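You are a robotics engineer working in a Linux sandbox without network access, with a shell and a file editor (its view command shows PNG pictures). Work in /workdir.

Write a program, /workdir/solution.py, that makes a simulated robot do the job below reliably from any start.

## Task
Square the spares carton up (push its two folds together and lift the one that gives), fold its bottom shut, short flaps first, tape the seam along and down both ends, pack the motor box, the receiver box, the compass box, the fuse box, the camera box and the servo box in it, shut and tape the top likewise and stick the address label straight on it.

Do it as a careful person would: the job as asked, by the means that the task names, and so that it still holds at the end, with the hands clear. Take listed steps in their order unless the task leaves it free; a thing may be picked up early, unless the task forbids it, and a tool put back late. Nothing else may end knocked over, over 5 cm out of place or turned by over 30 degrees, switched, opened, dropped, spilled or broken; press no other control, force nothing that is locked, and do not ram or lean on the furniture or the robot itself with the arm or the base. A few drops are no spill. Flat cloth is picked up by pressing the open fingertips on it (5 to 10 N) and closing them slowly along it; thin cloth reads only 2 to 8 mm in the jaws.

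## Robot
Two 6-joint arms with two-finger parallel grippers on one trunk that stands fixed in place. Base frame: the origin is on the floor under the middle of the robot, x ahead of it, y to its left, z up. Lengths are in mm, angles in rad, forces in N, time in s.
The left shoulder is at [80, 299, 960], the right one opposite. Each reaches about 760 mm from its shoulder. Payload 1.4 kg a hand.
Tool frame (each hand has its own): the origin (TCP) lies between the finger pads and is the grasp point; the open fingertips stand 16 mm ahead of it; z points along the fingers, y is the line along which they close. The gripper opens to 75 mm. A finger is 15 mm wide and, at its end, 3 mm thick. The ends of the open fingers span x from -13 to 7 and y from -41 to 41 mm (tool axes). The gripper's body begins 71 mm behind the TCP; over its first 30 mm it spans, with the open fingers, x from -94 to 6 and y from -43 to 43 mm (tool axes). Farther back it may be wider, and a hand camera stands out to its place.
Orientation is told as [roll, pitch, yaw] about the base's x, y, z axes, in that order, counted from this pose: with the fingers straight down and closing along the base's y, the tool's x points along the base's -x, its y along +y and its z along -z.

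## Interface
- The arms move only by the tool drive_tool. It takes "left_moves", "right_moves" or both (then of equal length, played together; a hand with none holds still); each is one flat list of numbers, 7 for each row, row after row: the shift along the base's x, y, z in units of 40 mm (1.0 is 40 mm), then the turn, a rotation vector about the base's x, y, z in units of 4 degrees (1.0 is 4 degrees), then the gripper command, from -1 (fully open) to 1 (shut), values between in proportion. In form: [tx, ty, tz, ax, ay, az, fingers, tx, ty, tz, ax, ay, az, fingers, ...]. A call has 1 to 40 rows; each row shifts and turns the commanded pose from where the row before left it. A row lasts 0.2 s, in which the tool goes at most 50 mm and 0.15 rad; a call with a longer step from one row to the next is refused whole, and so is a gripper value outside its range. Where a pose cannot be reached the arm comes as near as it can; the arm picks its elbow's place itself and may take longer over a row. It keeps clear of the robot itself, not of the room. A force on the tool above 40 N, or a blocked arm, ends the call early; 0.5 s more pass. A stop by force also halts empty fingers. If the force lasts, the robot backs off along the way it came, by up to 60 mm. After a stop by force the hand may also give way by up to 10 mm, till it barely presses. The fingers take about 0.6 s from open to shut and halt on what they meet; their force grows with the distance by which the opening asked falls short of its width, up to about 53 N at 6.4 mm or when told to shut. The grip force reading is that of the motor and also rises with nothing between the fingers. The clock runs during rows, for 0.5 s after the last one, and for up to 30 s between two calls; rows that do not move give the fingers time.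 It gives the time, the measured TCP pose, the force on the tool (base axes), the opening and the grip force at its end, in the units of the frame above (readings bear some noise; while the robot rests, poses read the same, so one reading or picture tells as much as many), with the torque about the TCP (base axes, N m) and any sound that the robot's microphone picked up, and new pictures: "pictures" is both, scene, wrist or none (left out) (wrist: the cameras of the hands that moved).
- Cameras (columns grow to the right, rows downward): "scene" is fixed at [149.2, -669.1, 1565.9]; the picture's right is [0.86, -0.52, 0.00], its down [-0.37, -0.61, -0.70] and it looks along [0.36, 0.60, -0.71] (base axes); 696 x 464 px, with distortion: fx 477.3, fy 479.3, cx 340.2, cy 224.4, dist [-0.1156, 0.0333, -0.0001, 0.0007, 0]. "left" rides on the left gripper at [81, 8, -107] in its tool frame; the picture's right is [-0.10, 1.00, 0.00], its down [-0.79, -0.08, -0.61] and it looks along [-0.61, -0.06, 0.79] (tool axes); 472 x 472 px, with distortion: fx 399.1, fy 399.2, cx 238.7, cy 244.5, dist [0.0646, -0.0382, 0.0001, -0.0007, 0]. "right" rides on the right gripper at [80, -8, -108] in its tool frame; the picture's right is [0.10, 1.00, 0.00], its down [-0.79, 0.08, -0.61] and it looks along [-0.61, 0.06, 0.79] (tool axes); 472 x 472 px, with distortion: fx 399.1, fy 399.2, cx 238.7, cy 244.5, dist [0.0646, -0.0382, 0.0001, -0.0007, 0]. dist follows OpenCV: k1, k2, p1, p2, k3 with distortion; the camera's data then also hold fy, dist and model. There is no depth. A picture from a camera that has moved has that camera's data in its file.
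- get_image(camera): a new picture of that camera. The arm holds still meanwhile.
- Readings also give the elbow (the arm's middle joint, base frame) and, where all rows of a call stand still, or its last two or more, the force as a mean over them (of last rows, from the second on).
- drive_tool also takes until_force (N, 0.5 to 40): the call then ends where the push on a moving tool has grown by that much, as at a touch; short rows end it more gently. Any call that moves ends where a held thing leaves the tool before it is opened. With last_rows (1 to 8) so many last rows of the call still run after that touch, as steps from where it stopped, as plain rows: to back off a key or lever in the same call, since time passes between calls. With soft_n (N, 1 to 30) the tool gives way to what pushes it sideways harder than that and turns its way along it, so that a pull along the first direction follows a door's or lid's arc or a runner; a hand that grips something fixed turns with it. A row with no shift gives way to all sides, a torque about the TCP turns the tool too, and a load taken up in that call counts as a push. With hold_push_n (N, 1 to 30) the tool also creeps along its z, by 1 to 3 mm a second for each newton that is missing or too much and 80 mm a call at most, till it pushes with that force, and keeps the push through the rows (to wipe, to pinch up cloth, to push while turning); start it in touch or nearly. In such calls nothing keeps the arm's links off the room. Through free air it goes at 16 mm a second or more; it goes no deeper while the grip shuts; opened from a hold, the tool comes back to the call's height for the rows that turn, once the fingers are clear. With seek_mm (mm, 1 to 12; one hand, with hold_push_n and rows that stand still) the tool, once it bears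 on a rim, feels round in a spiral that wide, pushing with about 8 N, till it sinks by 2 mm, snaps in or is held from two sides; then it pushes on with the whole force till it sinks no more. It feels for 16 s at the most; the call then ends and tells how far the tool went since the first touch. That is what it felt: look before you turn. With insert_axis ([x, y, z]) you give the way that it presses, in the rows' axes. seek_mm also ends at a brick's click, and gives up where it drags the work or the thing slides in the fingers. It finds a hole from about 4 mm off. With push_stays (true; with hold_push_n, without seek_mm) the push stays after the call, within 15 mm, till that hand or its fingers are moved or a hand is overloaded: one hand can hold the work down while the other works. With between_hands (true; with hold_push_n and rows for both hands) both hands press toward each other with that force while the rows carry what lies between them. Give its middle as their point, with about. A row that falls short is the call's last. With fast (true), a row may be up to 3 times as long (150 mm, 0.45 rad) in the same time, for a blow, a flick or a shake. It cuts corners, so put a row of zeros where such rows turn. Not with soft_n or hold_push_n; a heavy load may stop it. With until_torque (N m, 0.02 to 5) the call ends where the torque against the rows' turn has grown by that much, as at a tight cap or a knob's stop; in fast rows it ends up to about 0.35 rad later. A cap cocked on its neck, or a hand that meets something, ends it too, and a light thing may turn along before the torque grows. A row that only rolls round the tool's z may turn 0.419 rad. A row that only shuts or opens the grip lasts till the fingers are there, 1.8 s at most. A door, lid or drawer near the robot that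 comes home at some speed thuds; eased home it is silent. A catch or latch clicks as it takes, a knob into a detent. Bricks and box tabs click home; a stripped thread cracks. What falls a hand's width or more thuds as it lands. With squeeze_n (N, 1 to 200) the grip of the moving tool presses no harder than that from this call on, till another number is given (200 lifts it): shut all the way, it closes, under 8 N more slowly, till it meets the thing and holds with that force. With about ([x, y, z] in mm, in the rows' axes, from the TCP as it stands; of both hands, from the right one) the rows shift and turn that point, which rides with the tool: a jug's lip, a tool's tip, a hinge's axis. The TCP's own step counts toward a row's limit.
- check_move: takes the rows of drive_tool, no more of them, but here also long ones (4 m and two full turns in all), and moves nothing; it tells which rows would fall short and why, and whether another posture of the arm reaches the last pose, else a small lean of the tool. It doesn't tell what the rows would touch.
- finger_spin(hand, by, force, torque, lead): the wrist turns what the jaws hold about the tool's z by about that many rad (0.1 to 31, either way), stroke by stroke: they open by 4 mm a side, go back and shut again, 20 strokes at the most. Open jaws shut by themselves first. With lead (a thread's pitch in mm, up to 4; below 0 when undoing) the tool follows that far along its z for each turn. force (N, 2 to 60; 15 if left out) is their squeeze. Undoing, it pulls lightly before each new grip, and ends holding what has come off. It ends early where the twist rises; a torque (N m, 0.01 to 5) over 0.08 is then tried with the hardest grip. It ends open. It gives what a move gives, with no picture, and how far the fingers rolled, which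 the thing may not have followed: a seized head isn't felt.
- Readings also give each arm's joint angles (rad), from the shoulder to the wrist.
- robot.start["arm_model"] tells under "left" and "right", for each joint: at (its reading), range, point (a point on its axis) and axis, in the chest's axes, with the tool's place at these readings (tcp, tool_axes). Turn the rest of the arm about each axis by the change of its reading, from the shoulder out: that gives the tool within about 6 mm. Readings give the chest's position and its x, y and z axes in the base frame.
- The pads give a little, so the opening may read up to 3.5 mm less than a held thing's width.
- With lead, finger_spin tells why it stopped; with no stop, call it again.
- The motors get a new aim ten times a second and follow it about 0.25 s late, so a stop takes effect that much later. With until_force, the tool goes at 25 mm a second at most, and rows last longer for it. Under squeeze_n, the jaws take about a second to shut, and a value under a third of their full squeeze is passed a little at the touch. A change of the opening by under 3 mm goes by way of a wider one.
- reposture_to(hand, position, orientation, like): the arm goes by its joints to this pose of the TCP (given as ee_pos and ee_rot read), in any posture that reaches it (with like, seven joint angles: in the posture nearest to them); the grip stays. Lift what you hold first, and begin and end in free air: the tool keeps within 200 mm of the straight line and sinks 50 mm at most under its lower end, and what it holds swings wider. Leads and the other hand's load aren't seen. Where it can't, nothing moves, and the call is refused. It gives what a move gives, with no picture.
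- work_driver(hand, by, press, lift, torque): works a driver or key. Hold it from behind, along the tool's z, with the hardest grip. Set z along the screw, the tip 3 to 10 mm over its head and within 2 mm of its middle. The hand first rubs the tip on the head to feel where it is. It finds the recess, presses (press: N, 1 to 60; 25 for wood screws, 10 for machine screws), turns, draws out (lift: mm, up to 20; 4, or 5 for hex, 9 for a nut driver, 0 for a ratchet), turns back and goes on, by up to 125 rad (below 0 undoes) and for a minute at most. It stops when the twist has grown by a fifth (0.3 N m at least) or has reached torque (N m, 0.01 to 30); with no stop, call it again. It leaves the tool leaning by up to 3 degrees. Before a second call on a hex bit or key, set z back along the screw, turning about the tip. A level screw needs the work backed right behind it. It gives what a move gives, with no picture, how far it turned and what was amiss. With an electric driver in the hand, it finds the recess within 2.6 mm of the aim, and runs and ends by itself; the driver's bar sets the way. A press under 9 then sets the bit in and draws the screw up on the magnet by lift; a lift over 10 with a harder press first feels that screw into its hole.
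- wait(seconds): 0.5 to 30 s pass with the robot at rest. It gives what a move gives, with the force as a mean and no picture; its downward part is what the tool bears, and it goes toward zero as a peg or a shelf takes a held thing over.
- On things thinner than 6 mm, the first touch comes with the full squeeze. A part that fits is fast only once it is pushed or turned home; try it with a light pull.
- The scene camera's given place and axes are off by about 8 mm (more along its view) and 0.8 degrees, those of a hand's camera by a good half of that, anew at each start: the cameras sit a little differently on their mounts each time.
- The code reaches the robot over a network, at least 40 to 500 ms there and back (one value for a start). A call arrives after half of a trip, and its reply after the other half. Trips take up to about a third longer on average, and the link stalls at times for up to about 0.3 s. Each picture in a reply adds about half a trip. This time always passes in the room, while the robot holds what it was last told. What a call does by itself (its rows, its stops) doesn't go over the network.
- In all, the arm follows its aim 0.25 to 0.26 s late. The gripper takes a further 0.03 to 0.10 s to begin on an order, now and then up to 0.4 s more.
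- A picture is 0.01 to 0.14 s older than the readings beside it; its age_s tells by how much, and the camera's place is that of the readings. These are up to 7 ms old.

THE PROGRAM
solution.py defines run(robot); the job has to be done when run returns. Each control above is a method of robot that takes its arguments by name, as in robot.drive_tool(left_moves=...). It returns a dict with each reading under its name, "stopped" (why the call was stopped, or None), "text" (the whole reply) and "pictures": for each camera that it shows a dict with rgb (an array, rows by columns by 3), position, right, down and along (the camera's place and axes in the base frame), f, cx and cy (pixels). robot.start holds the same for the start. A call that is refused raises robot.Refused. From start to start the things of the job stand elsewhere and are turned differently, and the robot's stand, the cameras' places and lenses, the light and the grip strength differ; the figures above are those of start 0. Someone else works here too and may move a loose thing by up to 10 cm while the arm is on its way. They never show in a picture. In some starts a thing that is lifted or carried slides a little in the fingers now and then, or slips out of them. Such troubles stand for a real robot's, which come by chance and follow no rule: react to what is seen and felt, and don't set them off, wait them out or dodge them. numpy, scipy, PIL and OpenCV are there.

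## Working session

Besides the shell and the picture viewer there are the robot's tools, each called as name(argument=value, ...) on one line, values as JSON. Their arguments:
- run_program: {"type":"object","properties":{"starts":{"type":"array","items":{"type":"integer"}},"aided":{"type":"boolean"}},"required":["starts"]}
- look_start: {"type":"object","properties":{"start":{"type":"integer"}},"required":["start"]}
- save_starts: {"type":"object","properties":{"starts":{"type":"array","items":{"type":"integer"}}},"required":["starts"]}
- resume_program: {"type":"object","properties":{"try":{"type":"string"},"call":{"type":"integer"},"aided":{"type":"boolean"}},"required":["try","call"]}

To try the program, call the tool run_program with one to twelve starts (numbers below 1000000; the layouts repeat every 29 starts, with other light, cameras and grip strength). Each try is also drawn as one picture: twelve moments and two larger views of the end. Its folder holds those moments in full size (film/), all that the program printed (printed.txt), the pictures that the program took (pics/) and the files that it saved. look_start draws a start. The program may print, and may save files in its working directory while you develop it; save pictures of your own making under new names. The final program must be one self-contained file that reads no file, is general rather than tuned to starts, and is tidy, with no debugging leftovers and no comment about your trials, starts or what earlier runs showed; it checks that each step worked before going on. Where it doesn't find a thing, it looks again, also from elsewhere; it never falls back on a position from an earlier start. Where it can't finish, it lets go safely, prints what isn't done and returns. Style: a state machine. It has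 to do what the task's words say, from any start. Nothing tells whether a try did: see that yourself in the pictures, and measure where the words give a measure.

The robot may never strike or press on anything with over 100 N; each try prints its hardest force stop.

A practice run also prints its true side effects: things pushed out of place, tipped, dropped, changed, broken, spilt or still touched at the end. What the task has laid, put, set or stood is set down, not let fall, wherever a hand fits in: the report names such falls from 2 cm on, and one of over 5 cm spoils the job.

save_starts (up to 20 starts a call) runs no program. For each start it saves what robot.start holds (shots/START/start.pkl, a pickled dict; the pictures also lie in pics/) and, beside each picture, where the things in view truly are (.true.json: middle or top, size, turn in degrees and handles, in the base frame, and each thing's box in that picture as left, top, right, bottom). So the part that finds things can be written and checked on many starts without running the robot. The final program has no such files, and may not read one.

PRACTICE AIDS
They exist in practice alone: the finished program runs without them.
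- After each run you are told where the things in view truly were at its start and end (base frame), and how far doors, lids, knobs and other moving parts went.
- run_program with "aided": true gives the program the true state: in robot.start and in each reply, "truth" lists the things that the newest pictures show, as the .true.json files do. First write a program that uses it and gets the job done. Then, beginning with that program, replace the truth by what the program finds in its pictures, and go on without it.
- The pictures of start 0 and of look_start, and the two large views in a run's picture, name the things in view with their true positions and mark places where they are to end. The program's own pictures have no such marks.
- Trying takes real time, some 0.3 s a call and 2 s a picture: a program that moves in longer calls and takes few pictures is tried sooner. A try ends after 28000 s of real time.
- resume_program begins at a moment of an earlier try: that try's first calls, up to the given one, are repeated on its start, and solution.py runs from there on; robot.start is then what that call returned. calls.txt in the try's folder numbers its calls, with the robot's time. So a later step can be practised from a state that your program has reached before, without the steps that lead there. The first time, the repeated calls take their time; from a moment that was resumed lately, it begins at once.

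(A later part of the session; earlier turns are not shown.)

run_program(starts=[0,1,2,7,10,12], aided=true)

```text
start 0: the program ran to its end; ended at 925 s after 564 calls; force stops 0; side effects: spares carton back top is still touched; spares carton front top is still touched; picture: runs/049_start0/film.png
truly, at the start (base frame, mm): spares carton middle [465.0, 122.0, 742.0], turned -81.0 degrees; motor box middle [559.0, 411.0, 759.0], turned -7.0 degrees; spares carton inside top [421.0, 115.0, 823.0], turned -81.0 degrees; receiver box middle [473.0, 306.0, 752.0], turned -152.0 degrees; compass box middle [708.0, 99.0, 754.0], turned 151.0 degrees; fuse box middle [570.0, 327.0, 753.0], turned 9.0 degrees; camera box middle [689.0, 471.0, 758.0], turned 60.0 degrees; servo box middle [639.0, 235.0, 754.0], turned -5.0 degrees; address label middle [529.0, -457.0, 815.0], turned -121.0 degrees; spares carton back bottom flap middle [401.0, -51.0, 751.0], turned to 0.0 degrees (shut 90.0, open 0.0); spares carton right bottom flap middle [410.0, -80.0, 745.0], turned to -0.0 degrees (shut 90.0, open 0.0); spares carton left bottom flap middle [374.0, 137.0, 748.0], turned to 0.0 degrees (shut 90.0, open 0.0); spares carton left wall middle [460.0, 151.0, 748.0], turned to 2.0 degrees (shut 90.0, open 0.0); spares carton front bottom flap middle [375.0, 107.0, 742.0], turned to 0.0 degrees (shut 90.0, open 0.0); spares carton left top flap middle [547.0, 166.0, 748.0], turned to 0.0 degrees (shut 90.0, open 0.0); spares carton back wall middle [491.0, -36.0, 751.0], turned to 178.0 degrees (shut 90.0, open 0.0)
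truly, at the end (base frame, mm): spares carton middle [492.0, 24.0, 792.0], turned -46.0 degrees; motor box middle [409.0, -52.0, 790.0], turned 45.0 degrees; camera box middle [451.0, -13.0, 793.0], turned -46.0 degrees; address label middle [529.0, -457.0, 815.0], turned -121.0 degrees; spares carton front top flap middle [473.0, 7.0, 875.0], turned to 38.7 degrees (shut 90.0, open 0.0); spares carton back top flap middle [405.0, -63.0, 843.0], turned to 90.3 degrees (shut 90.0, open 0.0); spares carton right top flap middle [483.0, -86.0, 830.0], turned to 102.6 degrees (shut 90.0, open 0.0); spares carton back wall middle [376.0, -91.0, 792.0], turned to 91.5 degrees (shut 90.0, open 0.0); spares carton left top flap middle [385.0, 19.0, 839.0], turned to 90.0 degrees (shut 90.0, open 0.0); spares carton right wall middle [511.0, -115.0, 792.0], turned to 88.5 degrees (shut 90.0, open 0.0); spares carton left wall middle [357.0, 48.0, 792.0], turned to 88.5 degrees (shut 90.0, open 0.0); red tape gun middle [411.0, -434.0, 769.0], turned 64.0 degrees; carton leaflet middle [893.0, 65.0, 873.0], turned -100.0 degrees; label feeder middle [551.0, -471.0, 777.0], turned -121.0 degrees
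truly, parts that move: spares carton back bottom flap turns from 90 (shut) to 0 (open) degrees: 0 at the start, -1.5 to 90.4 on the way, 90 at the end; spares carton right bottom flap turns from 90 (shut) to 0 (open) degrees: -0 at the start, -0 to 172 on the way, 89.7 at the end; spares carton left bottom flap turns from 90 (shut) to 0 (open) degrees: 0 at the start, 0 to 172 on the way, 89.7 at the end; spares carton left wall turns from 90 (shut) to 0 (open) degrees: 2 at the start, 2 to 135 on the way, 88.5 at the end; spares carton front bottom flap turns from 90 (shut) to 0 (open) degrees: 0 at the start, -1.5 to 90.4 on the way, 90 at the end; spares carton left top flap turns from 90 (shut) to 0 (open) degrees: 0 at the start, -114 to 141.4 on the way, 90 at the end; spares carton back wall turns from 90 (shut) to 0 (open) degrees: 178 at the start, 45 to 178 on the way, 91.5 at the end; spares carton front top flap turns from 90 (shut) to 0 (open) degrees: 0 at the start, -2.2 to 38.7 on the way, 38.7 at the end
stand_carton: the carton is not between the fingertips
fold_short_flaps: a short flap does not go down
fold_short_flaps: a short flap does not go down
fold_long_flaps: a long flap does not go down

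start 1: the program ran to its end; ended at 354 s after 184 calls; force stops 1, the hardest at 40 N; side effects: none; picture: runs/049_start1/film.png
truly, at the start (base frame, mm): spares carton middle [505.0, 117.0, 742.0], turned -102.0 degrees; motor box middle [462.0, 337.0, 759.0], turned -79.0 degrees; spares carton inside top [461.0, 127.0, 823.0], turned -102.0 degrees; receiver box middle [564.0, 432.0, 752.0], turned 179.0 degrees; compass box middle [555.0, 529.0, 754.0], turned 123.0 degrees; fuse box middle [488.0, 444.0, 753.0], turned -124.0 degrees; camera box middle [383.0, 482.0, 758.0], turned 82.0 degrees; servo box middle [625.0, 289.0, 754.0], turned -67.0 degrees; address label middle [600.0, -447.0, 815.0], turned -113.0 degrees; spares carton back bottom flap middle [381.0, -20.0, 751.0], turned to 0.0 degrees (shut 90.0, open 0.0); spares carton right bottom flap middle [379.0, -50.0, 745.0], turned to -0.0 degrees (shut 90.0, open 0.0); spares carton front bottom flap middle [416.0, 137.0, 742.0], turned to 0.0 degrees (shut 90.0, open 0.0); spares carton left bottom flap middle [426.0, 165.0, 748.0], turned to 0.0 degrees (shut 90.0, open 0.0); spares carton back wall middle [470.0, -39.0, 751.0], turned to 178.0 degrees (shut 90.0, open 0.0); spares carton right wall middle [464.0, -69.0, 745.0], turned to 2.0 degrees (shut 90.0, open 0.0); spares carton left wall middle [511.0, 146.0, 748.0], turned to 2.0 degrees (shut 90.0, open 0.0)
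truly, at the end (base frame, mm): spares carton middle [457.0, -66.0, 871.0], turned 19.0 degrees; motor box middle [462.0, 337.0, 759.0], turned -79.0 degrees; receiver box middle [564.0, 432.0, 752.0], turned 179.0 degrees; fuse box middle [488.0, 444.0, 753.0], turned -124.0 degrees; camera box middle [383.0, 482.0, 758.0], turned 82.0 degrees; servo box middle [554.0, 330.0, 754.0], turned -48.0 degrees; address label middle [600.0, -447.0, 815.0], turned -113.0 degrees; spares carton front bottom flap middle [457.0, -65.0, 963.0], turned to 0.8 degrees (shut 90.0, open 0.0); spares carton back bottom flap middle [505.0, 90.0, 963.0], turned to -0.2 degrees (shut 90.0, open 0.0); spares carton left bottom flap middle [376.0, -23.0, 959.0], turned to 0.9 degrees (shut 90.0, open 0.0); spares carton left wall middle [375.0, -23.0, 871.0], turned to 53.4 degrees (shut 90.0, open 0.0); spares carton back wall middle [505.0, 90.0, 871.0], turned to 126.6 degrees (shut 90.0, open 0.0); spares carton right bottom flap middle [586.0, 47.0, 959.0], turned to 0.8 degrees (shut 90.0, open 0.0); spares carton right wall middle [587.0, 47.0, 871.0], turned to 53.4 degrees (shut 90.0, open 0.0); spares carton front top flap middle [457.0, -66.0, 780.0], turned to 0.0 degrees (shut 90.0, open 0.0); spares carton left top flap middle [375.0, -23.0, 784.0], turned to 0.3 degrees (shut 90.0, open 0.0)
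truly, parts that move: spares carton back bottom flap turns from 90 (shut) to 0 (open) degrees: 0 at the start, -1 to 0 on the way, -0.2 at the end; spares carton right bottom flap turns from 90 (shut) to 0 (open) degrees: -0 at the start, -0 to 2.4 on the way, 0.8 at the end; spares carton front bottom flap turns from 90 (shut) to 0 (open) degrees: 0 at the start, -1.3 to 1.5 on the way, 0.8 at the end; spares carton left bottom flap turns from 90 (shut) to 0 (open) degrees: 0 at the start, 0 to 2.3 on the way, 0.9 at the end; spares carton back wall turns from 90 (shut) to 0 (open) degrees: 178 at the start, 45.5 to 178 on the way, 126.6 at the end; spares carton right wall turns from 90 (shut) to 0 (open) degrees: 2 at the start, 2 to 134.5 on the way, 53.4 at the end; spares carton left wall turns from 90 (shut) to 0 (open) degrees: 2 at the start, 2 to 134.5 on the way, 53.4 at the end; spares carton left top flap turns from 90 (shut) to 0 (open) degrees: 0 at the start, 0 to 0.4 on the way, 0.3 at the end
square_carton: a move ended early: stopped in row 8 (right hand): the force on the tool passed its limit at 40 N (the readings are from after the stop); the commanded pose is now the measured one
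stand_carton: the carton is not between the fingertips
fold_long_flaps: a place is out of reach of the left arm
fold_long_flaps: a place is out of reach of the left arm

start 2: the program ran to its end; ended at 417 s after 236 calls; force stops 1, the hardest at 40 N; side effects: spares carton right is still touched; spares carton left is still touched; picture: runs/049_start2/film.png
truly, at the start (base frame, mm): spares carton middle [505.0, 74.0, 742.0], turned -84.0 degrees; motor box middle [395.0, 270.0, 759.0], turned 100.0 degrees; spares carton inside top [461.0, 70.0, 823.0], turned -84.0 degrees; receiver box middle [543.0, 374.0, 752.0], turned -1.0 degrees; compass box middle [475.0, 282.0, 754.0], turned 163.0 degrees; fuse box middle [568.0, 254.0, 753.0], turned 117.0 degrees; camera box middle [663.0, 247.0, 758.0], turned -13.0 degrees; servo box middle [673.0, 369.0, 754.0], turned 74.0 degrees; address label middle [625.0, -447.0, 815.0], turned -93.0 degrees; spares carton back bottom flap middle [431.0, -94.0, 751.0], turned to 0.0 degrees (shut 90.0, open 0.0); spares carton front bottom flap middle [414.0, 65.0, 742.0], turned to 0.0 degrees (shut 90.0, open 0.0); spares carton right bottom flap middle [438.0, -124.0, 745.0], turned to -0.0 degrees (shut 90.0, open 0.0); spares carton left bottom flap middle [415.0, 95.0, 748.0], turned to 0.0 degrees (shut 90.0, open 0.0); spares carton back wall middle [522.0, -85.0, 751.0], turned to 178.0 degrees (shut 90.0, open 0.0); spares carton left wall middle [502.0, 104.0, 748.0], turned to 2.0 degrees (shut 90.0, open 0.0); red tape gun middle [502.0, -271.0, 769.0], turned 10.0 degrees
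truly, at the end (base frame, mm): spares carton middle [327.0, -44.0, 872.0], turned -53.0 degrees; motor box middle [507.0, 520.0, 759.0], turned -135.0 degrees; receiver box middle [543.0, 374.0, 752.0], turned -1.0 degrees; fuse box middle [573.0, 459.0, 753.0], turned 180.0 degrees; servo box middle [673.0, 369.0, 754.0], turned 74.0 degrees; address label middle [625.0, -447.0, 815.0], turned -93.0 degrees; spares carton right wall middle [474.0, -135.0, 881.0], turned to 51.0 degrees (shut 90.0, open 0.0); spares carton right bottom flap middle [467.0, -137.0, 968.0], turned to 1.3 degrees (shut 90.0, open 0.0); spares carton left wall middle [341.0, 44.0, 877.0], turned to 51.0 degrees (shut 90.0, open 0.0); spares carton left bottom flap middle [334.0, 41.0, 964.0], turned to -0.6 degrees (shut 90.0, open 0.0); spares carton back wall middle [489.0, -47.0, 885.0], turned to 129.0 degrees (shut 90.0, open 0.0); spares carton right top flap middle [481.0, -133.0, 794.0], turned to -2.3 degrees (shut 90.0, open 0.0); spares carton back bottom flap middle [482.0, -50.0, 976.0], turned to -0.1 degrees (shut 90.0, open 0.0); spares carton left top flap middle [348.0, 48.0, 790.0], turned to -0.8 degrees (shut 90.0, open 0.0); spares carton front top flap middle [334.0, -41.0, 781.0], turned to -0.3 degrees (shut 90.0, open 0.0); red tape gun middle [421.0, -427.0, 769.0], turned 49.0 degrees
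truly, parts that move: spares carton back bottom flap turns from 90 (shut) to 0 (open) degrees: 0 at the start, -0.1 to 0 on the way, -0.1 at the end; spares carton front bottom flap turns from 90 (shut) to 0 (open) degrees: 0 at the start, -1 to 0.2 on the way, -0.9 at the end; spares carton right bottom flap turns from 90 (shut) to 0 (open) degrees: -0 at the start, -0 to 3.1 on the way, 1.3 at the end; spares carton left bottom flap turns from 90 (shut) to 0 (open) degrees: 0 at the start, -0.6 to 3.3 on the way, -0.6 at the end; spares carton back wall turns from 90 (shut) to 0 (open) degrees: 178 at the start, 45 to 178 on the way, 129 at the end; spares carton left wall turns from 90 (shut) to 0 (open) degrees: 2 at the start, 2 to 135 on the way, 51 at the end; spares carton left top flap turns from 90 (shut) to 0 (open) degrees: 0 at the start, -1.4 to 0.4 on the way, -0.8 at the end; spares carton front top flap turns from 90 (shut) to 0 (open) degrees: 0 at the start, -3.7 to 0.4 on the way, -0.3 at the end
stand_carton: the carton is not between the fingertips
fold_short_flaps: the carton is not between the fingertips
fold_short_flaps: a move ended early: stopped in row 5 (left hand): the force on the tool passed its limit at 40 N (the readings are from after the stop); the commanded pose is now the measured one
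fold_short_flaps: the carton is not between the fingertips

start 7: the program ran to its end; ended at 859 s after 479 calls; force stops 0; side effects: none; picture: runs/049_start7/film.png
truly, at the start (base frame, mm): spares carton middle [299.0, 133.0, 742.0], turned -73.0 degrees; motor box middle [476.0, 552.0, 759.0], turned -139.0 degrees; spares carton inside top [257.0, 121.0, 823.0], turned -73.0 degrees; receiver box middle [349.0, 452.0, 752.0], turned 129.0 degrees; compass box middle [554.0, 183.0, 754.0], turned 64.0 degrees; fuse box middle [513.0, 315.0, 753.0], turned -93.0 degrees; camera box middle [559.0, -8.0, 758.0], turned -17.0 degrees; servo box middle [374.0, 373.0, 754.0], turned -8.0 degrees; address label middle [477.0, -415.0, 815.0], turned -61.0 degrees; spares carton back bottom flap middle [258.0, -46.0, 751.0], turned to 0.0 degrees (shut 90.0, open 0.0); spares carton back wall middle [345.0, -20.0, 751.0], turned to 178.0 degrees (shut 90.0, open 0.0); spares carton front bottom flap middle [212.0, 107.0, 742.0], turned to 0.0 degrees (shut 90.0, open 0.0); spares carton back top flap middle [433.0, 6.0, 751.0], turned to 0.0 degrees (shut 90.0, open 0.0); spares carton left top flap middle [375.0, 187.0, 748.0], turned to 0.0 degrees (shut 90.0, open 0.0); spares carton left bottom flap middle [207.0, 137.0, 748.0], turned to 0.0 degrees (shut 90.0, open 0.0); spares carton left wall middle [291.0, 162.0, 748.0], turned to 2.0 degrees (shut 90.0, open 0.0)
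truly, at the end (base frame, mm): spares carton middle [500.0, 110.0, 792.0], turned -41.0 degrees; motor box middle [424.0, 25.0, 790.0], turned 140.0 degrees; camera box middle [469.0, 73.0, 793.0], turned 139.0 degrees; servo box middle [438.0, 93.0, 761.0], turned -41.0 degrees; address label middle [477.0, -415.0, 815.0], turned -61.0 degrees; spares carton left top flap middle [396.0, 94.0, 839.0], turned to 89.9 degrees (shut 90.0, open 0.0); spares carton right top flap middle [502.0, -3.0, 830.0], turned to 103.0 degrees (shut 90.0, open 0.0); spares carton left wall middle [364.0, 120.0, 792.0], turned to 87.6 degrees (shut 90.0, open 0.0); spares carton right wall middle [533.0, -28.0, 792.0], turned to 87.6 degrees (shut 90.0, open 0.0); spares carton back top flap middle [396.0, -18.0, 884.0], turned to -1.3 degrees (shut 90.0, open 0.0); spares carton front top flap middle [500.0, 110.0, 884.0], turned to -0.7 degrees (shut 90.0, open 0.0); spares carton back wall middle [397.0, -18.0, 792.0], turned to 92.4 degrees (shut 90.0, open 0.0); spares carton left bottom flap middle [396.0, 94.0, 745.0], turned to 89.7 degrees (shut 90.0, open 0.0); spares carton back bottom flap middle [424.0, 13.0, 742.0], turned to 90.0 degrees (shut 90.0, open 0.0); carton leaflet middle [728.0, 69.0, 873.0], turned -92.0 degrees; label feeder middle [499.0, -402.0, 777.0], turned -61.0 degrees
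truly, parts that move: spares carton back bottom flap turns from 90 (shut) to 0 (open) degrees: 0 at the start, -1.5 to 90.4 on the way, 90 at the end; spares carton back wall turns from 90 (shut) to 0 (open) degrees: 178 at the start, 45 to 178 on the way, 92.4 at the end; spares carton front bottom flap turns from 90 (shut) to 0 (open) degrees: 0 at the start, -1.5 to 90.4 on the way, 90 at the end; spares carton back top flap turns from 90 (shut) to 0 (open) degrees: 0 at the start, -1.5 to 1.2 on the way, -1.3 at the end; spares carton left top flap turns from 90 (shut) to 0 (open) degrees: 0 at the start, -113.2 to 141.3 on the way, 89.9 at the end; spares carton left bottom flap turns from 90 (shut) to 0 (open) degrees: 0 at the start, 0 to 172 on the way, 89.7 at the end; spares carton left wall turns from 90 (shut) to 0 (open) degrees: 2 at the start, 2 to 135 on the way, 87.6 at the end; spares carton front top flap turns from 90 (shut) to 0 (open) degrees: 0 at the start, -2.3 to 1.4 on the way, -0.7 at the end
stand_carton: the carton is not between the fingertips
fold_short_flaps: a short flap does not go down
fold_short_flaps: a short flap does not go down
fold_short_flaps: a short flap does not go down

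start 10: the program ran to its end; ended at 360 s after 209 calls; force stops 1, the hardest at 40 N; side effects: none; picture: runs/049_start10/film.png
truly, at the start (base frame, mm): spares carton middle [454.0, 188.0, 742.0], turned -99.0 degrees; motor box middle [496.0, 417.0, 759.0], turned 139.0 degrees; spares carton inside top [410.0, 194.0, 823.0], turned -99.0 degrees; receiver box middle [373.0, 515.0, 752.0], turned -72.0 degrees; compass box middle [631.0, 140.0, 754.0], turned 4.0 degrees; fuse box middle [616.0, 417.0, 753.0], turned -108.0 degrees; camera box middle [294.0, 386.0, 758.0], turned 146.0 degrees; servo box middle [489.0, 516.0, 754.0], turned 79.0 degrees; address label middle [543.0, -393.0, 815.0], turned -88.0 degrees; spares carton back bottom flap middle [339.0, 43.0, 751.0], turned to 0.0 degrees (shut 90.0, open 0.0); spares carton back wall middle [430.0, 29.0, 751.0], turned to 178.0 degrees (shut 90.0, open 0.0); spares carton left bottom flap middle [372.0, 230.0, 748.0], turned to 0.0 degrees (shut 90.0, open 0.0); spares carton front bottom flap middle [363.0, 201.0, 742.0], turned to 0.0 degrees (shut 90.0, open 0.0); spares carton left wall middle [458.0, 217.0, 748.0], turned to 2.0 degrees (shut 90.0, open 0.0); spares carton back top flap middle [520.0, 16.0, 751.0], turned to 0.0 degrees (shut 90.0, open 0.0); spares carton front top flap middle [544.0, 174.0, 742.0], turned to 0.0 degrees (shut 90.0, open 0.0)
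truly, at the end (base frame, mm): spares carton middle [504.0, 7.0, 871.0], turned 139.0 degrees; motor box middle [496.0, 417.0, 759.0], turned 139.0 degrees; spares carton inside top [451.0, -55.0, 916.0], turned 139.0 degrees; receiver box middle [373.0, 515.0, 752.0], turned -72.0 degrees; compass box middle [389.0, 411.0, 754.0], turned 110.0 degrees; fuse box middle [616.0, 417.0, 753.0], turned -108.0 degrees; camera box middle [294.0, 386.0, 758.0], turned 146.0 degrees; servo box middle [489.0, 516.0, 754.0], turned 79.0 degrees; address label middle [543.0, -393.0, 815.0], turned -88.0 degrees; spares carton left wall middle [514.0, -101.0, 871.0], turned to 64.7 degrees (shut 90.0, open 0.0); spares carton right wall middle [346.0, 47.0, 871.0], turned to 64.7 degrees (shut 90.0, open 0.0); spares carton right bottom flap middle [346.0, 47.0, 959.0], turned to 0.0 degrees (shut 90.0, open 0.0); spares carton left bottom flap middle [514.0, -101.0, 959.0], turned to -0.1 degrees (shut 90.0, open 0.0); spares carton left top flap middle [514.0, -101.0, 784.0], turned to 0.0 degrees (shut 90.0, open 0.0); spares carton right top flap middle [346.0, 47.0, 784.0], turned to 0.0 degrees (shut 90.0, open 0.0); spares carton back wall middle [356.0, -60.0, 871.0], turned to 115.3 degrees (shut 90.0, open 0.0)
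truly, parts that move: spares carton back bottom flap turns from 90 (shut) to 0 (open) degrees: 0 at the start, -1.5 to 1.3 on the way, 1.2 at the end; spares carton back wall turns from 90 (shut) to 0 (open) degrees: 178 at the start, 45.6 to 178 on the way, 115.3 at the end; spares carton left bottom flap turns from 90 (shut) to 0 (open) degrees: 0 at the start, -0.1 to 2.3 on the way, -0.1 at the end; spares carton front bottom flap turns from 90 (shut) to 0 (open) degrees: 0 at the start, -0.8 to 1.3 on the way, 1.2 at the end; spares carton left wall turns from 90 (shut) to 0 (open) degrees: 2 at the start, 2 to 134.4 on the way, 64.7 at the end; spares carton back top flap turns from 90 (shut) to 0 (open) degrees: 0 at the start, -0.4 to 0.5 on the way, 0.5 at the end; spares carton front top flap turns from 90 (shut) to 0 (open) degrees: 0 at the start, -0.1 to 1 on the way, 0.3 at the end; spares carton left top flap turns from 90 (shut) to 0 (open) degrees: 0 at the start, 0 to 0 on the way, 0 at the end
square_carton: a move ended early: stopped in row 8 (right hand): the force on the tool passed its limit at 40 N (the readings are from after the stop); the commanded pose is now the measured one
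stand_carton: the carton is not between the fingertips
fold_long_flaps: a move ended early: out of reach
fold_long_flaps: a move ended early: out of reach

start 12: the program ran to its end; ended at 273 s after 173 calls; force stops 1, the hardest at 40 N; side effects: spares carton right is still touched; spares carton left is still touched; picture: runs/049_start12/film.png
truly, at the start (base frame, mm): spares carton middle [514.0, 153.0, 742.0], turned -102.0 degrees; motor box middle [547.0, 407.0, 759.0], turned 29.0 degrees; spares carton inside top [470.0, 162.0, 823.0], turned -102.0 degrees; receiver box middle [464.0, 452.0, 752.0], turned -100.0 degrees; compass box middle [501.0, 323.0, 754.0], turned 129.0 degrees; fuse box middle [712.0, 104.0, 753.0], turned 114.0 degrees; camera box middle [700.0, 355.0, 758.0], turned -82.0 degrees; servo box middle [630.0, 488.0, 754.0], turned -67.0 degrees; address label middle [629.0, -458.0, 815.0], turned -110.0 degrees; spares carton back bottom flap middle [392.0, 16.0, 751.0], turned to 0.0 degrees (shut 90.0, open 0.0); spares carton right bottom flap middle [389.0, -15.0, 745.0], turned to -0.0 degrees (shut 90.0, open 0.0); spares carton back wall middle [481.0, -3.0, 751.0], turned to 178.0 degrees (shut 90.0, open 0.0); spares carton left bottom flap middle [434.0, 201.0, 748.0], turned to 0.0 degrees (shut 90.0, open 0.0); spares carton front bottom flap middle [424.0, 172.0, 742.0], turned to 0.0 degrees (shut 90.0, open 0.0); spares carton back top flap middle [571.0, -22.0, 751.0], turned to 0.0 degrees (shut 90.0, open 0.0); spares carton left wall middle [520.0, 183.0, 748.0], turned to 2.0 degrees (shut 90.0, open 0.0)
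truly, at the end (base frame, mm): spares carton middle [277.0, -128.0, 868.0], turned -88.0 degrees; motor box middle [547.0, 407.0, 759.0], turned 29.0 degrees; spares carton inside top [357.0, -128.0, 917.0], turned -88.0 degrees; receiver box middle [464.0, 452.0, 752.0], turned -100.0 degrees; compass box middle [501.0, 323.0, 754.0], turned 129.0 degrees; fuse box middle [546.0, 518.0, 753.0], turned -168.0 degrees; camera box middle [700.0, 355.0, 758.0], turned -82.0 degrees; servo box middle [630.0, 488.0, 754.0], turned -67.0 degrees; address label middle [629.0, -458.0, 815.0], turned -110.0 degrees; spares carton left wall middle [345.0, 22.0, 879.0], turned to 117.7 degrees (shut 90.0, open 0.0); spares carton right wall middle [353.0, -200.0, 868.0], turned to 117.7 degrees (shut 90.0, open 0.0); spares carton left bottom flap middle [340.0, 18.0, 967.0], turned to -1.1 degrees (shut 90.0, open 0.0); spares carton right bottom flap middle [348.0, -205.0, 955.0], turned to 1.0 degrees (shut 90.0, open 0.0); spares carton left top flap middle [349.0, 27.0, 792.0], turned to 0.3 degrees (shut 90.0, open 0.0); spares carton right top flap middle [357.0, -195.0, 781.0], turned to 0.8 degrees (shut 90.0, open 0.0); spares carton back wall middle [420.0, -50.0, 880.0], turned to 62.3 degrees (shut 90.0, open 0.0)
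truly, parts that move: spares carton back bottom flap turns from 90 (shut) to 0 (open) degrees: 0 at the start, -0.4 to 0 on the way, -0.4 at the end; spares carton right bottom flap turns from 90 (shut) to 0 (open) degrees: -0 at the start, -0 to 1.9 on the way, 1 at the end; spares carton back wall turns from 90 (shut) to 0 (open) degrees: 178 at the start, 45 to 178 on the way, 62.3 at the end; spares carton left bottom flap turns from 90 (shut) to 0 (open) degrees: 0 at the start, -1.1 to 2.6 on the way, -1.1 at the end; spares carton front bottom flap turns from 90 (shut) to 0 (open) degrees: 0 at the start, -0.5 to 0.2 on the way, -0.5 at the end; spares carton back top flap turns from 90 (shut) to 0 (open) degrees: 0 at the start, 0 to 0.6 on the way, 0.6 at the end; spares carton left wall turns from 90 (shut) to 0 (open) degrees: 2 at the start, 2 to 135 on the way, 117.7 at the end; spares carton left top flap turns from 90 (shut) to 0 (open) degrees: 0 at the start, 0 to 0.6 on the way, 0.3 at the end
clear_boxes: a move ended early: stopped in row 5 (left hand): the force on the tool passed its limit at 40 N (the readings are from after the stop); the commanded pose is now the measured one
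stand_carton: the carton is not between the fingertips
fold_short_flaps: the carton is not between the fingertips
fold_short_flaps: the carton is not between the fingertips
```

```bash
cd /workdir; dev/sm 049
```

```text
--- 049_start0:  survey #0 park_gun #31 clear_boxes #46#61#76#91 centre_carton #92#101 open_carton #107 square_carton #116#129 stand_carton #135 !! TROUBLE the carton is not between the fingertips stand_carton #154 fold_short_flaps #160 fold_long_flaps #184 fetch_gun #211 tape_seam #223 stow_gun #246 lay_carton #254#268#283 stand_carton #289#299 spread_flaps #305 pack #310#337#359#380#401#417#439 fold_short_flaps #461 !! TROUBLE a short flap does not go down fold_short_flaps #483 !! TROUBLE a short flap does not go down fold_short_flaps #510 fold_long_flaps #539 !! TROUBLE a long flap does not go down end #564
--- 049_start1:  survey #0 park_gun #31 clear_boxes #46#61 centre_carton #62#71 open_carton #77 square_carton #84 !! TROUBLE stopped in row 8 (right hand): the force on the tool passed its limit at 40 N square_carton #105 stand_carton #111 !! TROUBLE the carton is not between the fingertips stand_carton #130 fold_short_flaps #136 fold_long_flaps #160 !! TROUBLE a place is out of reach of the left arm fold_long_flaps #176 !! TROUBLE a place is out of reach of the left arm end #184
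--- 049_start10:  survey #0 park_gun #31 clear_boxes #46#61 centre_carton #62#71 open_carton #77 square_carton #84 !! TROUBLE stopped in row 8 (right hand): the force on the tool passed its limit at 40 N square_carton #107 stand_carton #113 !! TROUBLE the carton is not between the fingertips stand_carton #130 fold_short_flaps #136 fold_long_flaps #160 !! TROUBLE out of reach fold_long_flaps #183 !! TROUBLE out of reach end #209
--- 049_start12:  survey #0 park_gun #31 clear_boxes #46 !! TROUBLE stopped in row 5 (left hand): the force on the tool passed its limit at 40 N clear_boxes #61#76 centre_carton #77#86 open_carton #92 square_carton #99#112 stand_carton #118 !! TROUBLE the carton is not between the fingertips stand_carton #137 fold_short_flaps #143 !! TROUBLE the carton is not between the fingertips fold_short_flaps #161 !! TROUBLE the carton is not between the fingertips end #173
--- 049_start2:  survey #0 park_gun #31 clear_boxes #46#61#76#91#106 centre_carton #107#116 open_carton #122 square_carton #133#146 stand_carton #152 !! TROUBLE the carton is not between the fingertips stand_carton #170 fold_short_flaps #176 !! TROUBLE the carton is not between the fingertips fold_short_flaps #191 !! TROUBLE stopped in row 5 (left hand): the force on the tool passed its limit at 40 N fold_short_flaps #222 !! TROUBLE the carton is not between the fingertips end #236
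--- 049_start7:  survey #0 park_gun #31 clear_boxes #46#61#76 centre_carton #77#86 open_carton #92 square_carton #99#112 stand_carton #118 !! TROUBLE the carton is not between the fingertips stand_carton #137 fold_short_flaps #143 fold_long_flaps #167 fetch_gun #194 tape_seam #206 stow_gun #229 lay_carton #237#252 stand_carton #258#268 spread_flaps #274 pack #279#306#328#350#371#391 fold_short_flaps #412 !! TROUBLE a short flap does not go down fold_short_flaps #434 !! TROUBLE a short flap does not go down fold_short_flaps #461 !! TROUBLE a short flap does not go down end #479
```

```bash
cd /workdir && dev/ll 049_start0 116 160 170; dev/ll 049_start1 84 136 170
```

```text
--- 049_start0
== square_carton #116 t=184
 see118 carton[444 -8 770] D93 sh19 fl[0 1 0 -1 0 0 0 0] d[0 0 0]+0 true sh19 fl[0 0 0 0 0 1 0 0] sup1.00/182
 #124 L[434 189 742] e[0 6 1] F[1 4 5] R[451 -164 790] e[-1 0 -2] F[1 0 1] w50 th=19 
 #125 R[440 18 890] e[-3 8 0] F[-1 -1 7] w51 th=104 
 #126 L[428 316 893] e[0 0 3] F[1 1 1] th=104 
 #127 R[437 72 852] e[-3 -6 2] F[-1 -4 10] w50 th=135 
 #128 R[448 -81 932] e[0 0 -4] F[0 0 1] w50 
== square_carton #129 t=211
 see131 carton[440 62 823] D92 sh86 fl[0 0 -1 -1 0 0 -1 -1] d[-1 -1 -1]-0 true sh86 fl[0 0 0 0 . 1 0 0] sup0.86/207
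== stand_carton #135 t=216
 #138 L[384 198 814] e[1 2 0] F[0 0 1] R[389 -75 831] e[-1 0 -1] F[-1 0 1] 
 #139 L[382 198 813] e[0 2 -2] F[-1 0 0] 
 #140 L[380 172 815] e[-4 -2 0] F[0 4 0] R[389 -49 836] e[-1 5 4] F[3 -5 -2] th=103 
 #141 L[374 172 959] e[0 -1 2] F[-1 4 -1] R[392 -47 962] e[-6 6 6] F[0 -4 -1] th=106 
 #142 L[364 42 982] e[18 -5 25] F[-2 2 0] R[476 -111 965] e[-17 16 8] F[0 -1 -2] th=121 
!! TROUBLE the carton is not between the fingertips
 #146 L[354 57 1070] e[5 4 1] F[0 -1 -2] 
 #147 L[350 55 1072] e[1 1 3] F[0 0 1] 
 #148 L[349 53 1071] e[0 0 2] F[0 0 0] 
 #149 R[485 -233 1025] e[3 -3 3] F[-2 0 -1] 
 #150 R[484 -232 1024] e[1 -1 2] F[0 0 1] 
 #151 R[481 -229 1023] e[-1 1 1] F[0 0 0] 
== stand_carton #154 t=245
 see156 carton[372 -38 871] D109 sh90 fl[0 -2 3 1 2 5 -4 -5] d[-2 1 2]-0 true sh90 fl[0 0 0 0 0 1 -1 1] sup0.91/221
== fold_short_flaps #160 t=252
--- 049_start1
== square_carton #84 t=161
 see86 carton[442 3 774] D89 sh23 fl[0 1 0 -1 0 0 0 0] d[-1 0 0]+0 true sh22 fl[0 0 0 0 . . . 0] sup1.00/162
 #92 L[444 198 740] e[-1 6 -1] F[-1 3 4] R[438 -153 800] e[-1 -1 -1] F[0 0 1] w50 th=22 
 #93 R[441 23 892] e[-1 3 2] F[-1 -2 8] w51 th=102 
 #94 L[447 326 887] e[0 0 -3] F[-4 -2 0] th=101 
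 #95 R[435 67 854] e[-8 -20 3] F[0 -1 1] w50 th=134 !! stopped in row 8 (right hand): the force on the tool passed its limit at 40 N (the readings are from after the stop
!! TROUBLE a move ended early: stopped in row 8 (right hand): the force on the tool passed its limit at 40 N (the readings are from after the stop); the commanded pose is
 #99 L[452 337 910] e[0 -2 -3] F[0 -1 -1] th=134 
 #100 L[452 337 913] e[1 -1 0] F[0 1 -1] th=134 
 #101 L[451 339 913] e[0 1 1] F[1 0 -1] th=134 
 #102 R[374 25 990] e[0 -1 -1] F[1 1 -1] w50 
== square_carton #105 t=200
 see107 carton[425 70 823] D83 sh89 fl[0 0 -1 0 0 0 0 0] d[-1 -1 -1]+0 true sh89 fl[0 0 0 0 . 0 0 0] sup0.96/239
== stand_carton #111 t=209
 #114 L[388 210 822] e[1 0 1] F[-1 0 0] R[354 -57 823] e[-2 1 -2] F[0 0 -1] 
 #115 R[355 -57 827] e[-1 1 2] F[-1 0 -1] 
 #116 L[382 186 823] e[-3 -2 2] F[1 6 -2] R[360 -33 835] e[2 3 10] F[-2 -6 -1] th=98 
 #117 L[383 186 958] e[0 -2 1] F[0 4 -1] R[359 -32 965] e[-1 5 8] F[-1 -4 -1] th=106 
 #118 L[368 42 982] e[16 -9 26] F[-1 0 -1] R[473 -113 972] e[-15 17 16] F[1 -1 0] th=125 
!! TROUBLE the carton is not between the fingertips
 #122 L[358 56 1072] e[5 2 2] F[0 -1 -1] 
 #123 L[355 55 1074] e[1 1 4] F[0 0 0] 
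 #124 L[352 53 1069] e[-1 -1 -1] F[0 1 1] 
 #125 R[483 -161 1077] e[3 -2 5] F[-4 2 -2] 
 #126 R[480 -159 1076] e[0 0 4] F[-3 1 -1] 
 #127 R[477 -160 1077] e[-2 -1 5] F[0 1 0] 
== stand_carton #130 t=248
 see132 carton[376 -17 871] D101 sh90 fl[0 0 1 0 0 0 -1 2] d[-1 0 0]+0 true sh90 fl[. 0 . 0 0 1 -1 1] sup0.98/187
== fold_short_flaps #136 t=257
```

```bash
cd /workdir && for d in runs/03[0-9]* runs/04*; do [ -f $d/log.txt ] && awk -v d=$(basename $d) '/^== square_carton/{s=1} s&&/see/{match($0,/true sh[0-9]+/); last=substr($0,RSTART+5,RLENGTH-5)} /^== stand_carton/&&s==1{s=2; printf "%s %s:",d,last; next} s==2&&/^==|TROUBLE/{print ""; exit} s==2&&/L\[.*R\[/{o=$0; gsub(/[LR]\[[^]]*\]|F\[[^]]*\]|w0|#[0-9]+/,"",o); gsub(/  */," ",o); printf " |%s",o}' $d/log.txt | cut -c1-330; done
```

```text
034_start4 sh85: | e[-3 -1 2] e[3 1 2] th=85  | e[1 -2 0] e[0 1 -2] th=85  | e[-1 -1 0] e[-4 2 -1] th=85  | e[2 -3 10] e[-1 1 3] th=84  | e[-1 0 -1] e[0 0 3] th=84 
034_start5 sh85: | e[-3 -1 -1] e[2 0 2] th=85  | e[-1 -2 0] e[-1 0 -2] th=85  | e[-2 -1 1] e[-3 3 0] th=84  | e[3 -5 12] e[2 1 5] th=84  | e[1 -1 1] e[0 -1 2] th=84 
035_start4 sh82: | e[-2 -2 2] e[-1 3 4] lb=6 rb=5 th=82  | e[1 -2 2] e[-2 3 0] lb=7 rb=5 th=82  | e[2 -2 3] e[-4 5 -1] lb=7 rb=6 th=82  | e[0 -9 13] e[0 3 7] lb=8 rb=6 th=82  | e[2 -1 2] e[2 0 0] th=81 
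035_start5 sh82: | e[-5 -2 -2] e[1 3 1] lb=6 rb=4 th=82  | e[-1 -2 1] e[-2 2 -1] lb=7 rb=5 th=82  | e[2 -4 7] e[-3 4 0] lb=7 rb=5 th=82  | e[1 -10 17] e[1 2 11] lb=8 rb=5 th=82  | e[1 0 1] e[1 1 2] th=83 
038_start0 sh80: | e[1 -1 2] e[18 3 7] th=83  | e[-4 -4 0] e[22 2 2] th=83  | e[-5 -5 1] e[22 3 9] th=83  | e[-4 -5 2] w1 e[8 11 3] th=81  | e[11 -2 6] e[16 3 6] lb=4 th=78  | e[5 -4 5] e[16 2 10] lb=4 th=78  | e[2 -4 4] e[7 5 9] lb=4 th=78  | e[4 -10 17] e[13 3 11] lb=4 th=81  | e[6 -3 10] e[4 6 11] th=82 
038_start10 sh81: | e[-16 -21 5] e[11 15 3] th=50 
038_start7 sh82: | e[-16 -23 8] e[1 23 8] th=44 
039_start0 sh81: | e[-3 -3 2] e[-2 1 2] lb=5 rb=4 th=81  | e[-1 -3 3] e[-2 1 -1] lb=6 rb=5 th=81  | e[0 -5 8] e[-5 2 1] lb=6 rb=5 th=80  | e[-2 -7 7] e[-2 3 3] lb=6 rb=5 th=79  | e[0 -1 3] e[2 -1 3] th=79 
039_start10 sh81: | e[-4 -2 1] e[0 3 4] lb=5 rb=4 th=81  | e[-2 -3 1] e[-2 2 1] lb=5 rb=4 th=81  | e[-1 -3 5] e[-5 4 0] lb=6 rb=5 th=81  | e[-1 -4 6] e[-3 5 1] lb=6 rb=5 th=80  | e[1 0 1] e[1 0 1] th=80 
039_start12 sh82: | e[-5 -3 0] e[5 -2 3] th=80  | e[-2 -3 -3] e[-7 2 -2] th=74  | e[-7 -16 4] e[-20 18 4] th=49  | e[1 1 -3] e[1 -1 -3] th=64  | e[4 -1 0] e[0 1 3] th=70  | e[5 -1 1] e[-3 2 -1] rb=3 th=79  | e[4 0 -1] e[-3 3 -1] rb=3 th=79  | e[5 -1 -1] e[-1 3 2] lb=3 rb=4 th=78  | e[2 0 0] e[1 -1 0] th=78 
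039_start7 sh82: | e[-3 -1 2] e[0 2 2] lb=6 rb=4 th=82  | e[-9 -13 4] e[-7 8 2] lb=4 th=60  | e[8 -14 25] e[-21 21 7] th=49 
049_start0 sh86: | e[1 2 0] e[-1 0 -1] th=86  | e[-4 -2 0] e[-1 5 4] th=103  | e[0 -1 2] e[-6 6 6] th=106  | e[18 -5 25] e[-17 16 8] th=121 
049_start1 sh89: | e[1 0 1] e[-2 1 -2] th=89  | e[-3 -2 2] e[2 3 10] th=98  | e[0 -2 1] e[-1 5 8] th=106  | e[16 -9 26] e[-15 17 16] th=125 
049_start10 sh86: | e[-2 -2 3] e[1 3 3] th=100  | e[1 -3 1] e[-3 5 3] th=103  | e[16 -9 28] e[-19 17 5] th=123 
049_start12 sh85: | e[0 -1 0] e[-2 1 0] th=85  | e[-7 -6 0] e[0 5 5] th=109  | e[-2 -4 2] e[-5 8 5] th=110  | e[18 -8 28] e[-18 16 7] th=122 
049_start2 sh86: | e[-4 -2 4] e[-2 4 2] lb=3 th=102  | e[0 -2 6] e[-8 6 1] rb=3 th=106  | e[15 -9 28] e[-19 18 7] th=124 
049_start7 sh86: | e[1 0 2] e[-4 1 -4] th=86  | e[0 0 1] e[-1 1 -2] th=86  | e[-5 -4 0] e[6 5 4] lb=3 th=111  | e[-1 -6 0] e[-2 8 3] th=111  | e[14 -10 25] e[-16 19 6] th=123 
```

```bash
cd /workdir && dev/ll 049_start1 136 176 170;  dev/ll 049_start0 160 190 170; dev/ll 049_start12 137 173 170
```

```text
--- 049_start1
== fold_short_flaps #136 t=257
 #139 L[350 115 879] e[0 0 0] F[0 0 0] R[401 -149 878] e[-1 0 -1] F[0 0 0] 
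 #140 R[400 -148 877] e[-2 1 -2] F[-1 1 0] 
 #141 L[360 94 884] e[6 0 5] F[-2 9 0] R[394 -127 883] e[-3 2 4] F[2 -8 0] th=80 
 #142 L[371 84 890] e[7 1 3] F[-2 6 -2] R[451 -122 888] e[-1 3 1] F[0 -6 0] th=70 
 #143 L[382 67 886] e[7 0 5] F[-5 6 0] R[505 -116 885] e[0 2 4] F[2 -6 0] th=70 
 #144 L[367 87 883] e[5 2 2] F[0 -1 0] R[518 -137 885] e[1 -1 4] F[-3 2 0] th=70 
 see146 carton[441 -29 871] D127 sh110 fl[0 0 0 0 -1 1 -2 1] d[-1 -2 0]-0 true sh110 fl[. 0 1 0 0 1 -1 1] sup0.92/221
 #152 L[340 80 984] e[0 -1 2] F[1 -1 1] w1 R[541 -137 978] e[0 1 -4] F[3 0 1] th=70 
 #153 L[340 82 982] e[0 0 0] F[0 -1 0] w1 R[541 -139 977] e[0 0 -5] F[0 1 -1] th=70 
 #154 L[368 37 859] e[-22 22 -21] F[-2 2 0] w1 R[497 -90 868] e[4 -18 -13] F[-2 -1 0] th=29 
 #155 L[341 75 855] e[-21 25 1] F[-2 2 0] w1 th=27 
 #156 L[364 41 854] e[-26 27 -27] F[1 -2 0] w1 th=32 
 #157 R[522 -135 845] e[3 -27 -10] F[0 -1 -2] th=28 
 #158 R[496 -91 863] e[3 -20 -17] F[-5 0 -1] th=31 
 #159 L[365 36 974] e[-4 3 -3] F[2 -1 0] w1 R[510 -95 971] e[-3 -5 -6] F[2 0 0] th=53 
== fold_long_flaps #160 t=319
 see162 carton[486 8 871] D-161 sh126 fl[0 0 0 0 -1 1 0 1] d[-1 -2 0]-180 true sh127 fl[0 0 0 . 1 1 0 1] sup0.96/206
!! TROUBLE a place is out of reach of the left arm
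 #169 L[293 58 1015] e[-2 1 0] F[1 0 1] w75 th=53 
 #170 L[294 56 1018] e[-1 -1 2] F[2 0 1] w75 th=53 
 #171 L[295 57 1017] e[0 0 1] F[0 -1 1] w75 th=53 
 #172 R[418 -173 1040] e[-1 -2 -1] F[-1 0 -1] w75 th=53 
 #173 R[419 -172 1040] e[0 0 -1] F[-1 0 -1] w75 th=53 
== fold_long_flaps #176 t=343
--- 049_start0
== fold_short_flaps #160 t=252
 #163 L[326 89 879] e[-2 -1 0] F[-1 0 -1] R[416 -165 878] e[0 0 -1] F[0 0 1] 
 #164 L[329 90 881] e[1 0 1] F[-1 0 0] 
 #165 L[338 69 882] e[2 0 2] F[-2 8 1] R[411 -142 881] e[2 3 2] F[2 -6 0] 
 #166 L[358 68 889] e[4 -1 2] F[-4 5 -1] R[461 -130 885] e[4 2 -2] F[2 -5 -1] 
 #167 L[381 65 889] e[7 -2 8] F[-4 6 0] R[510 -116 883] e[5 2 2] F[5 -6 0] 
 #168 L[365 88 881] e[3 2 -1] F[0 0 1] R[523 -135 882] e[5 0 1] F[-1 0 0] 
 see170 carton[443 -27 871] D126 sh94 fl[0 -1 -1 -1 -2 1 -1 1] d[0 0 0]-0 true sh94 fl[1 0 -1 -1 0 1 -1 1] sup0.95/239
 #176 L[351 85 981] e[0 1 -1] F[1 1 -1] 
 #177 L[351 84 981] e[0 1 -1] F[0 0 0] R[533 -136 979] e[-1 2 -3] F[-3 0 0] 
 #178 L[399 18 885] e[-2 1 5] F[1 -1 2] R[490 -73 883] e[5 -2 3] F[0 2 4] lb=127 rb=126 
 #179 L[374 52 862] e[1 -1 7] F[1 0 -1] lb=172 rb=128 
 #180 L[390 29 871] e[-11 12 -10] F[1 -1 0] lb=145 rb=128 
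 #181 R[517 -110 859] e[4 -2 4] F[0 3 1] lb=145 rb=172 
 #182 R[493 -84 871] e[8 -14 -10] F[2 0 0] lb=145 rb=140 
 #183 L[386 36 984] e[1 -2 7] F[0 0 0] R[503 -93 979] e[1 -1 2] F[-1 0 -1] lb=100 rb=100 
== fold_long_flaps #184 t=304
 see186 carton[439 -34 871] D121 sh92 fl[0 -1 0 -1 -2 92 -1 92] d[0 0 0]+0 true sh92 fl[0 0 1 -1 -1 100 -1 100] sup0.98/225
--- 049_start12
== stand_carton #137 t=220
 see139 carton[363 -20 871] D110 sh97 fl[-3 0 3 1 2 5 -4 6] d[-2 3 2]-0 true sh95 fl[0 0 . 0 0 1 0 1] sup0.92/202
== fold_short_flaps #143 t=226
 #146 L[302 104 878] e[-1 0 -1] F[-1 0 0] R[421 -144 878] e[-2 -1 -2] F[-1 1 0] 
 #147 R[423 -143 878] e[0 0 -1] F[0 0 0] 
 #148 L[316 79 889] e[6 -4 10] F[-2 2 0] R[407 -116 880] e[-9 7 1] F[2 -3 -1] th=107 
 #149 L[352 62 916] e[17 -11 28] F[-1 1 0] R[446 -101 892] e[-21 16 5] F[1 0 -1] th=122 
!! TROUBLE the carton is not between the fingertips
 #153 L[341 76 1004] e[1 1 1] F[0 0 -1] th=99 
 #154 L[341 76 1006] e[1 1 3] F[0 0 0] th=99 
 #155 L[340 76 1005] e[0 0 2] F[0 1 0] th=99 
 #156 R[446 -182 936] e[1 1 2] F[-1 1 0] th=84 
 #157 R[447 -184 935] e[1 -1 0] F[-1 1 0] th=84 
 #158 R[446 -183 934] e[1 0 0] F[-1 -1 0] th=84 
== fold_short_flaps #161 t=257
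 see163 carton[370 -80 871] D109 sh97 fl[-3 0 4 2 2 2 -2 1] d[1 0 2]+1 true sh98 fl[. . . 1 0 1 0 -1] sup0.88/185
 #169 L[312 44 879] e[0 -1 0] F[0 0 0] th=82 
 #170 L[329 18 897] e[10 -6 17] F[-2 2 -2] R[404 -168 884] e[-17 15 5] F[0 -2 0] th=117 
!! TROUBLE the carton is not between the fingertips
== end #173 t=272
```

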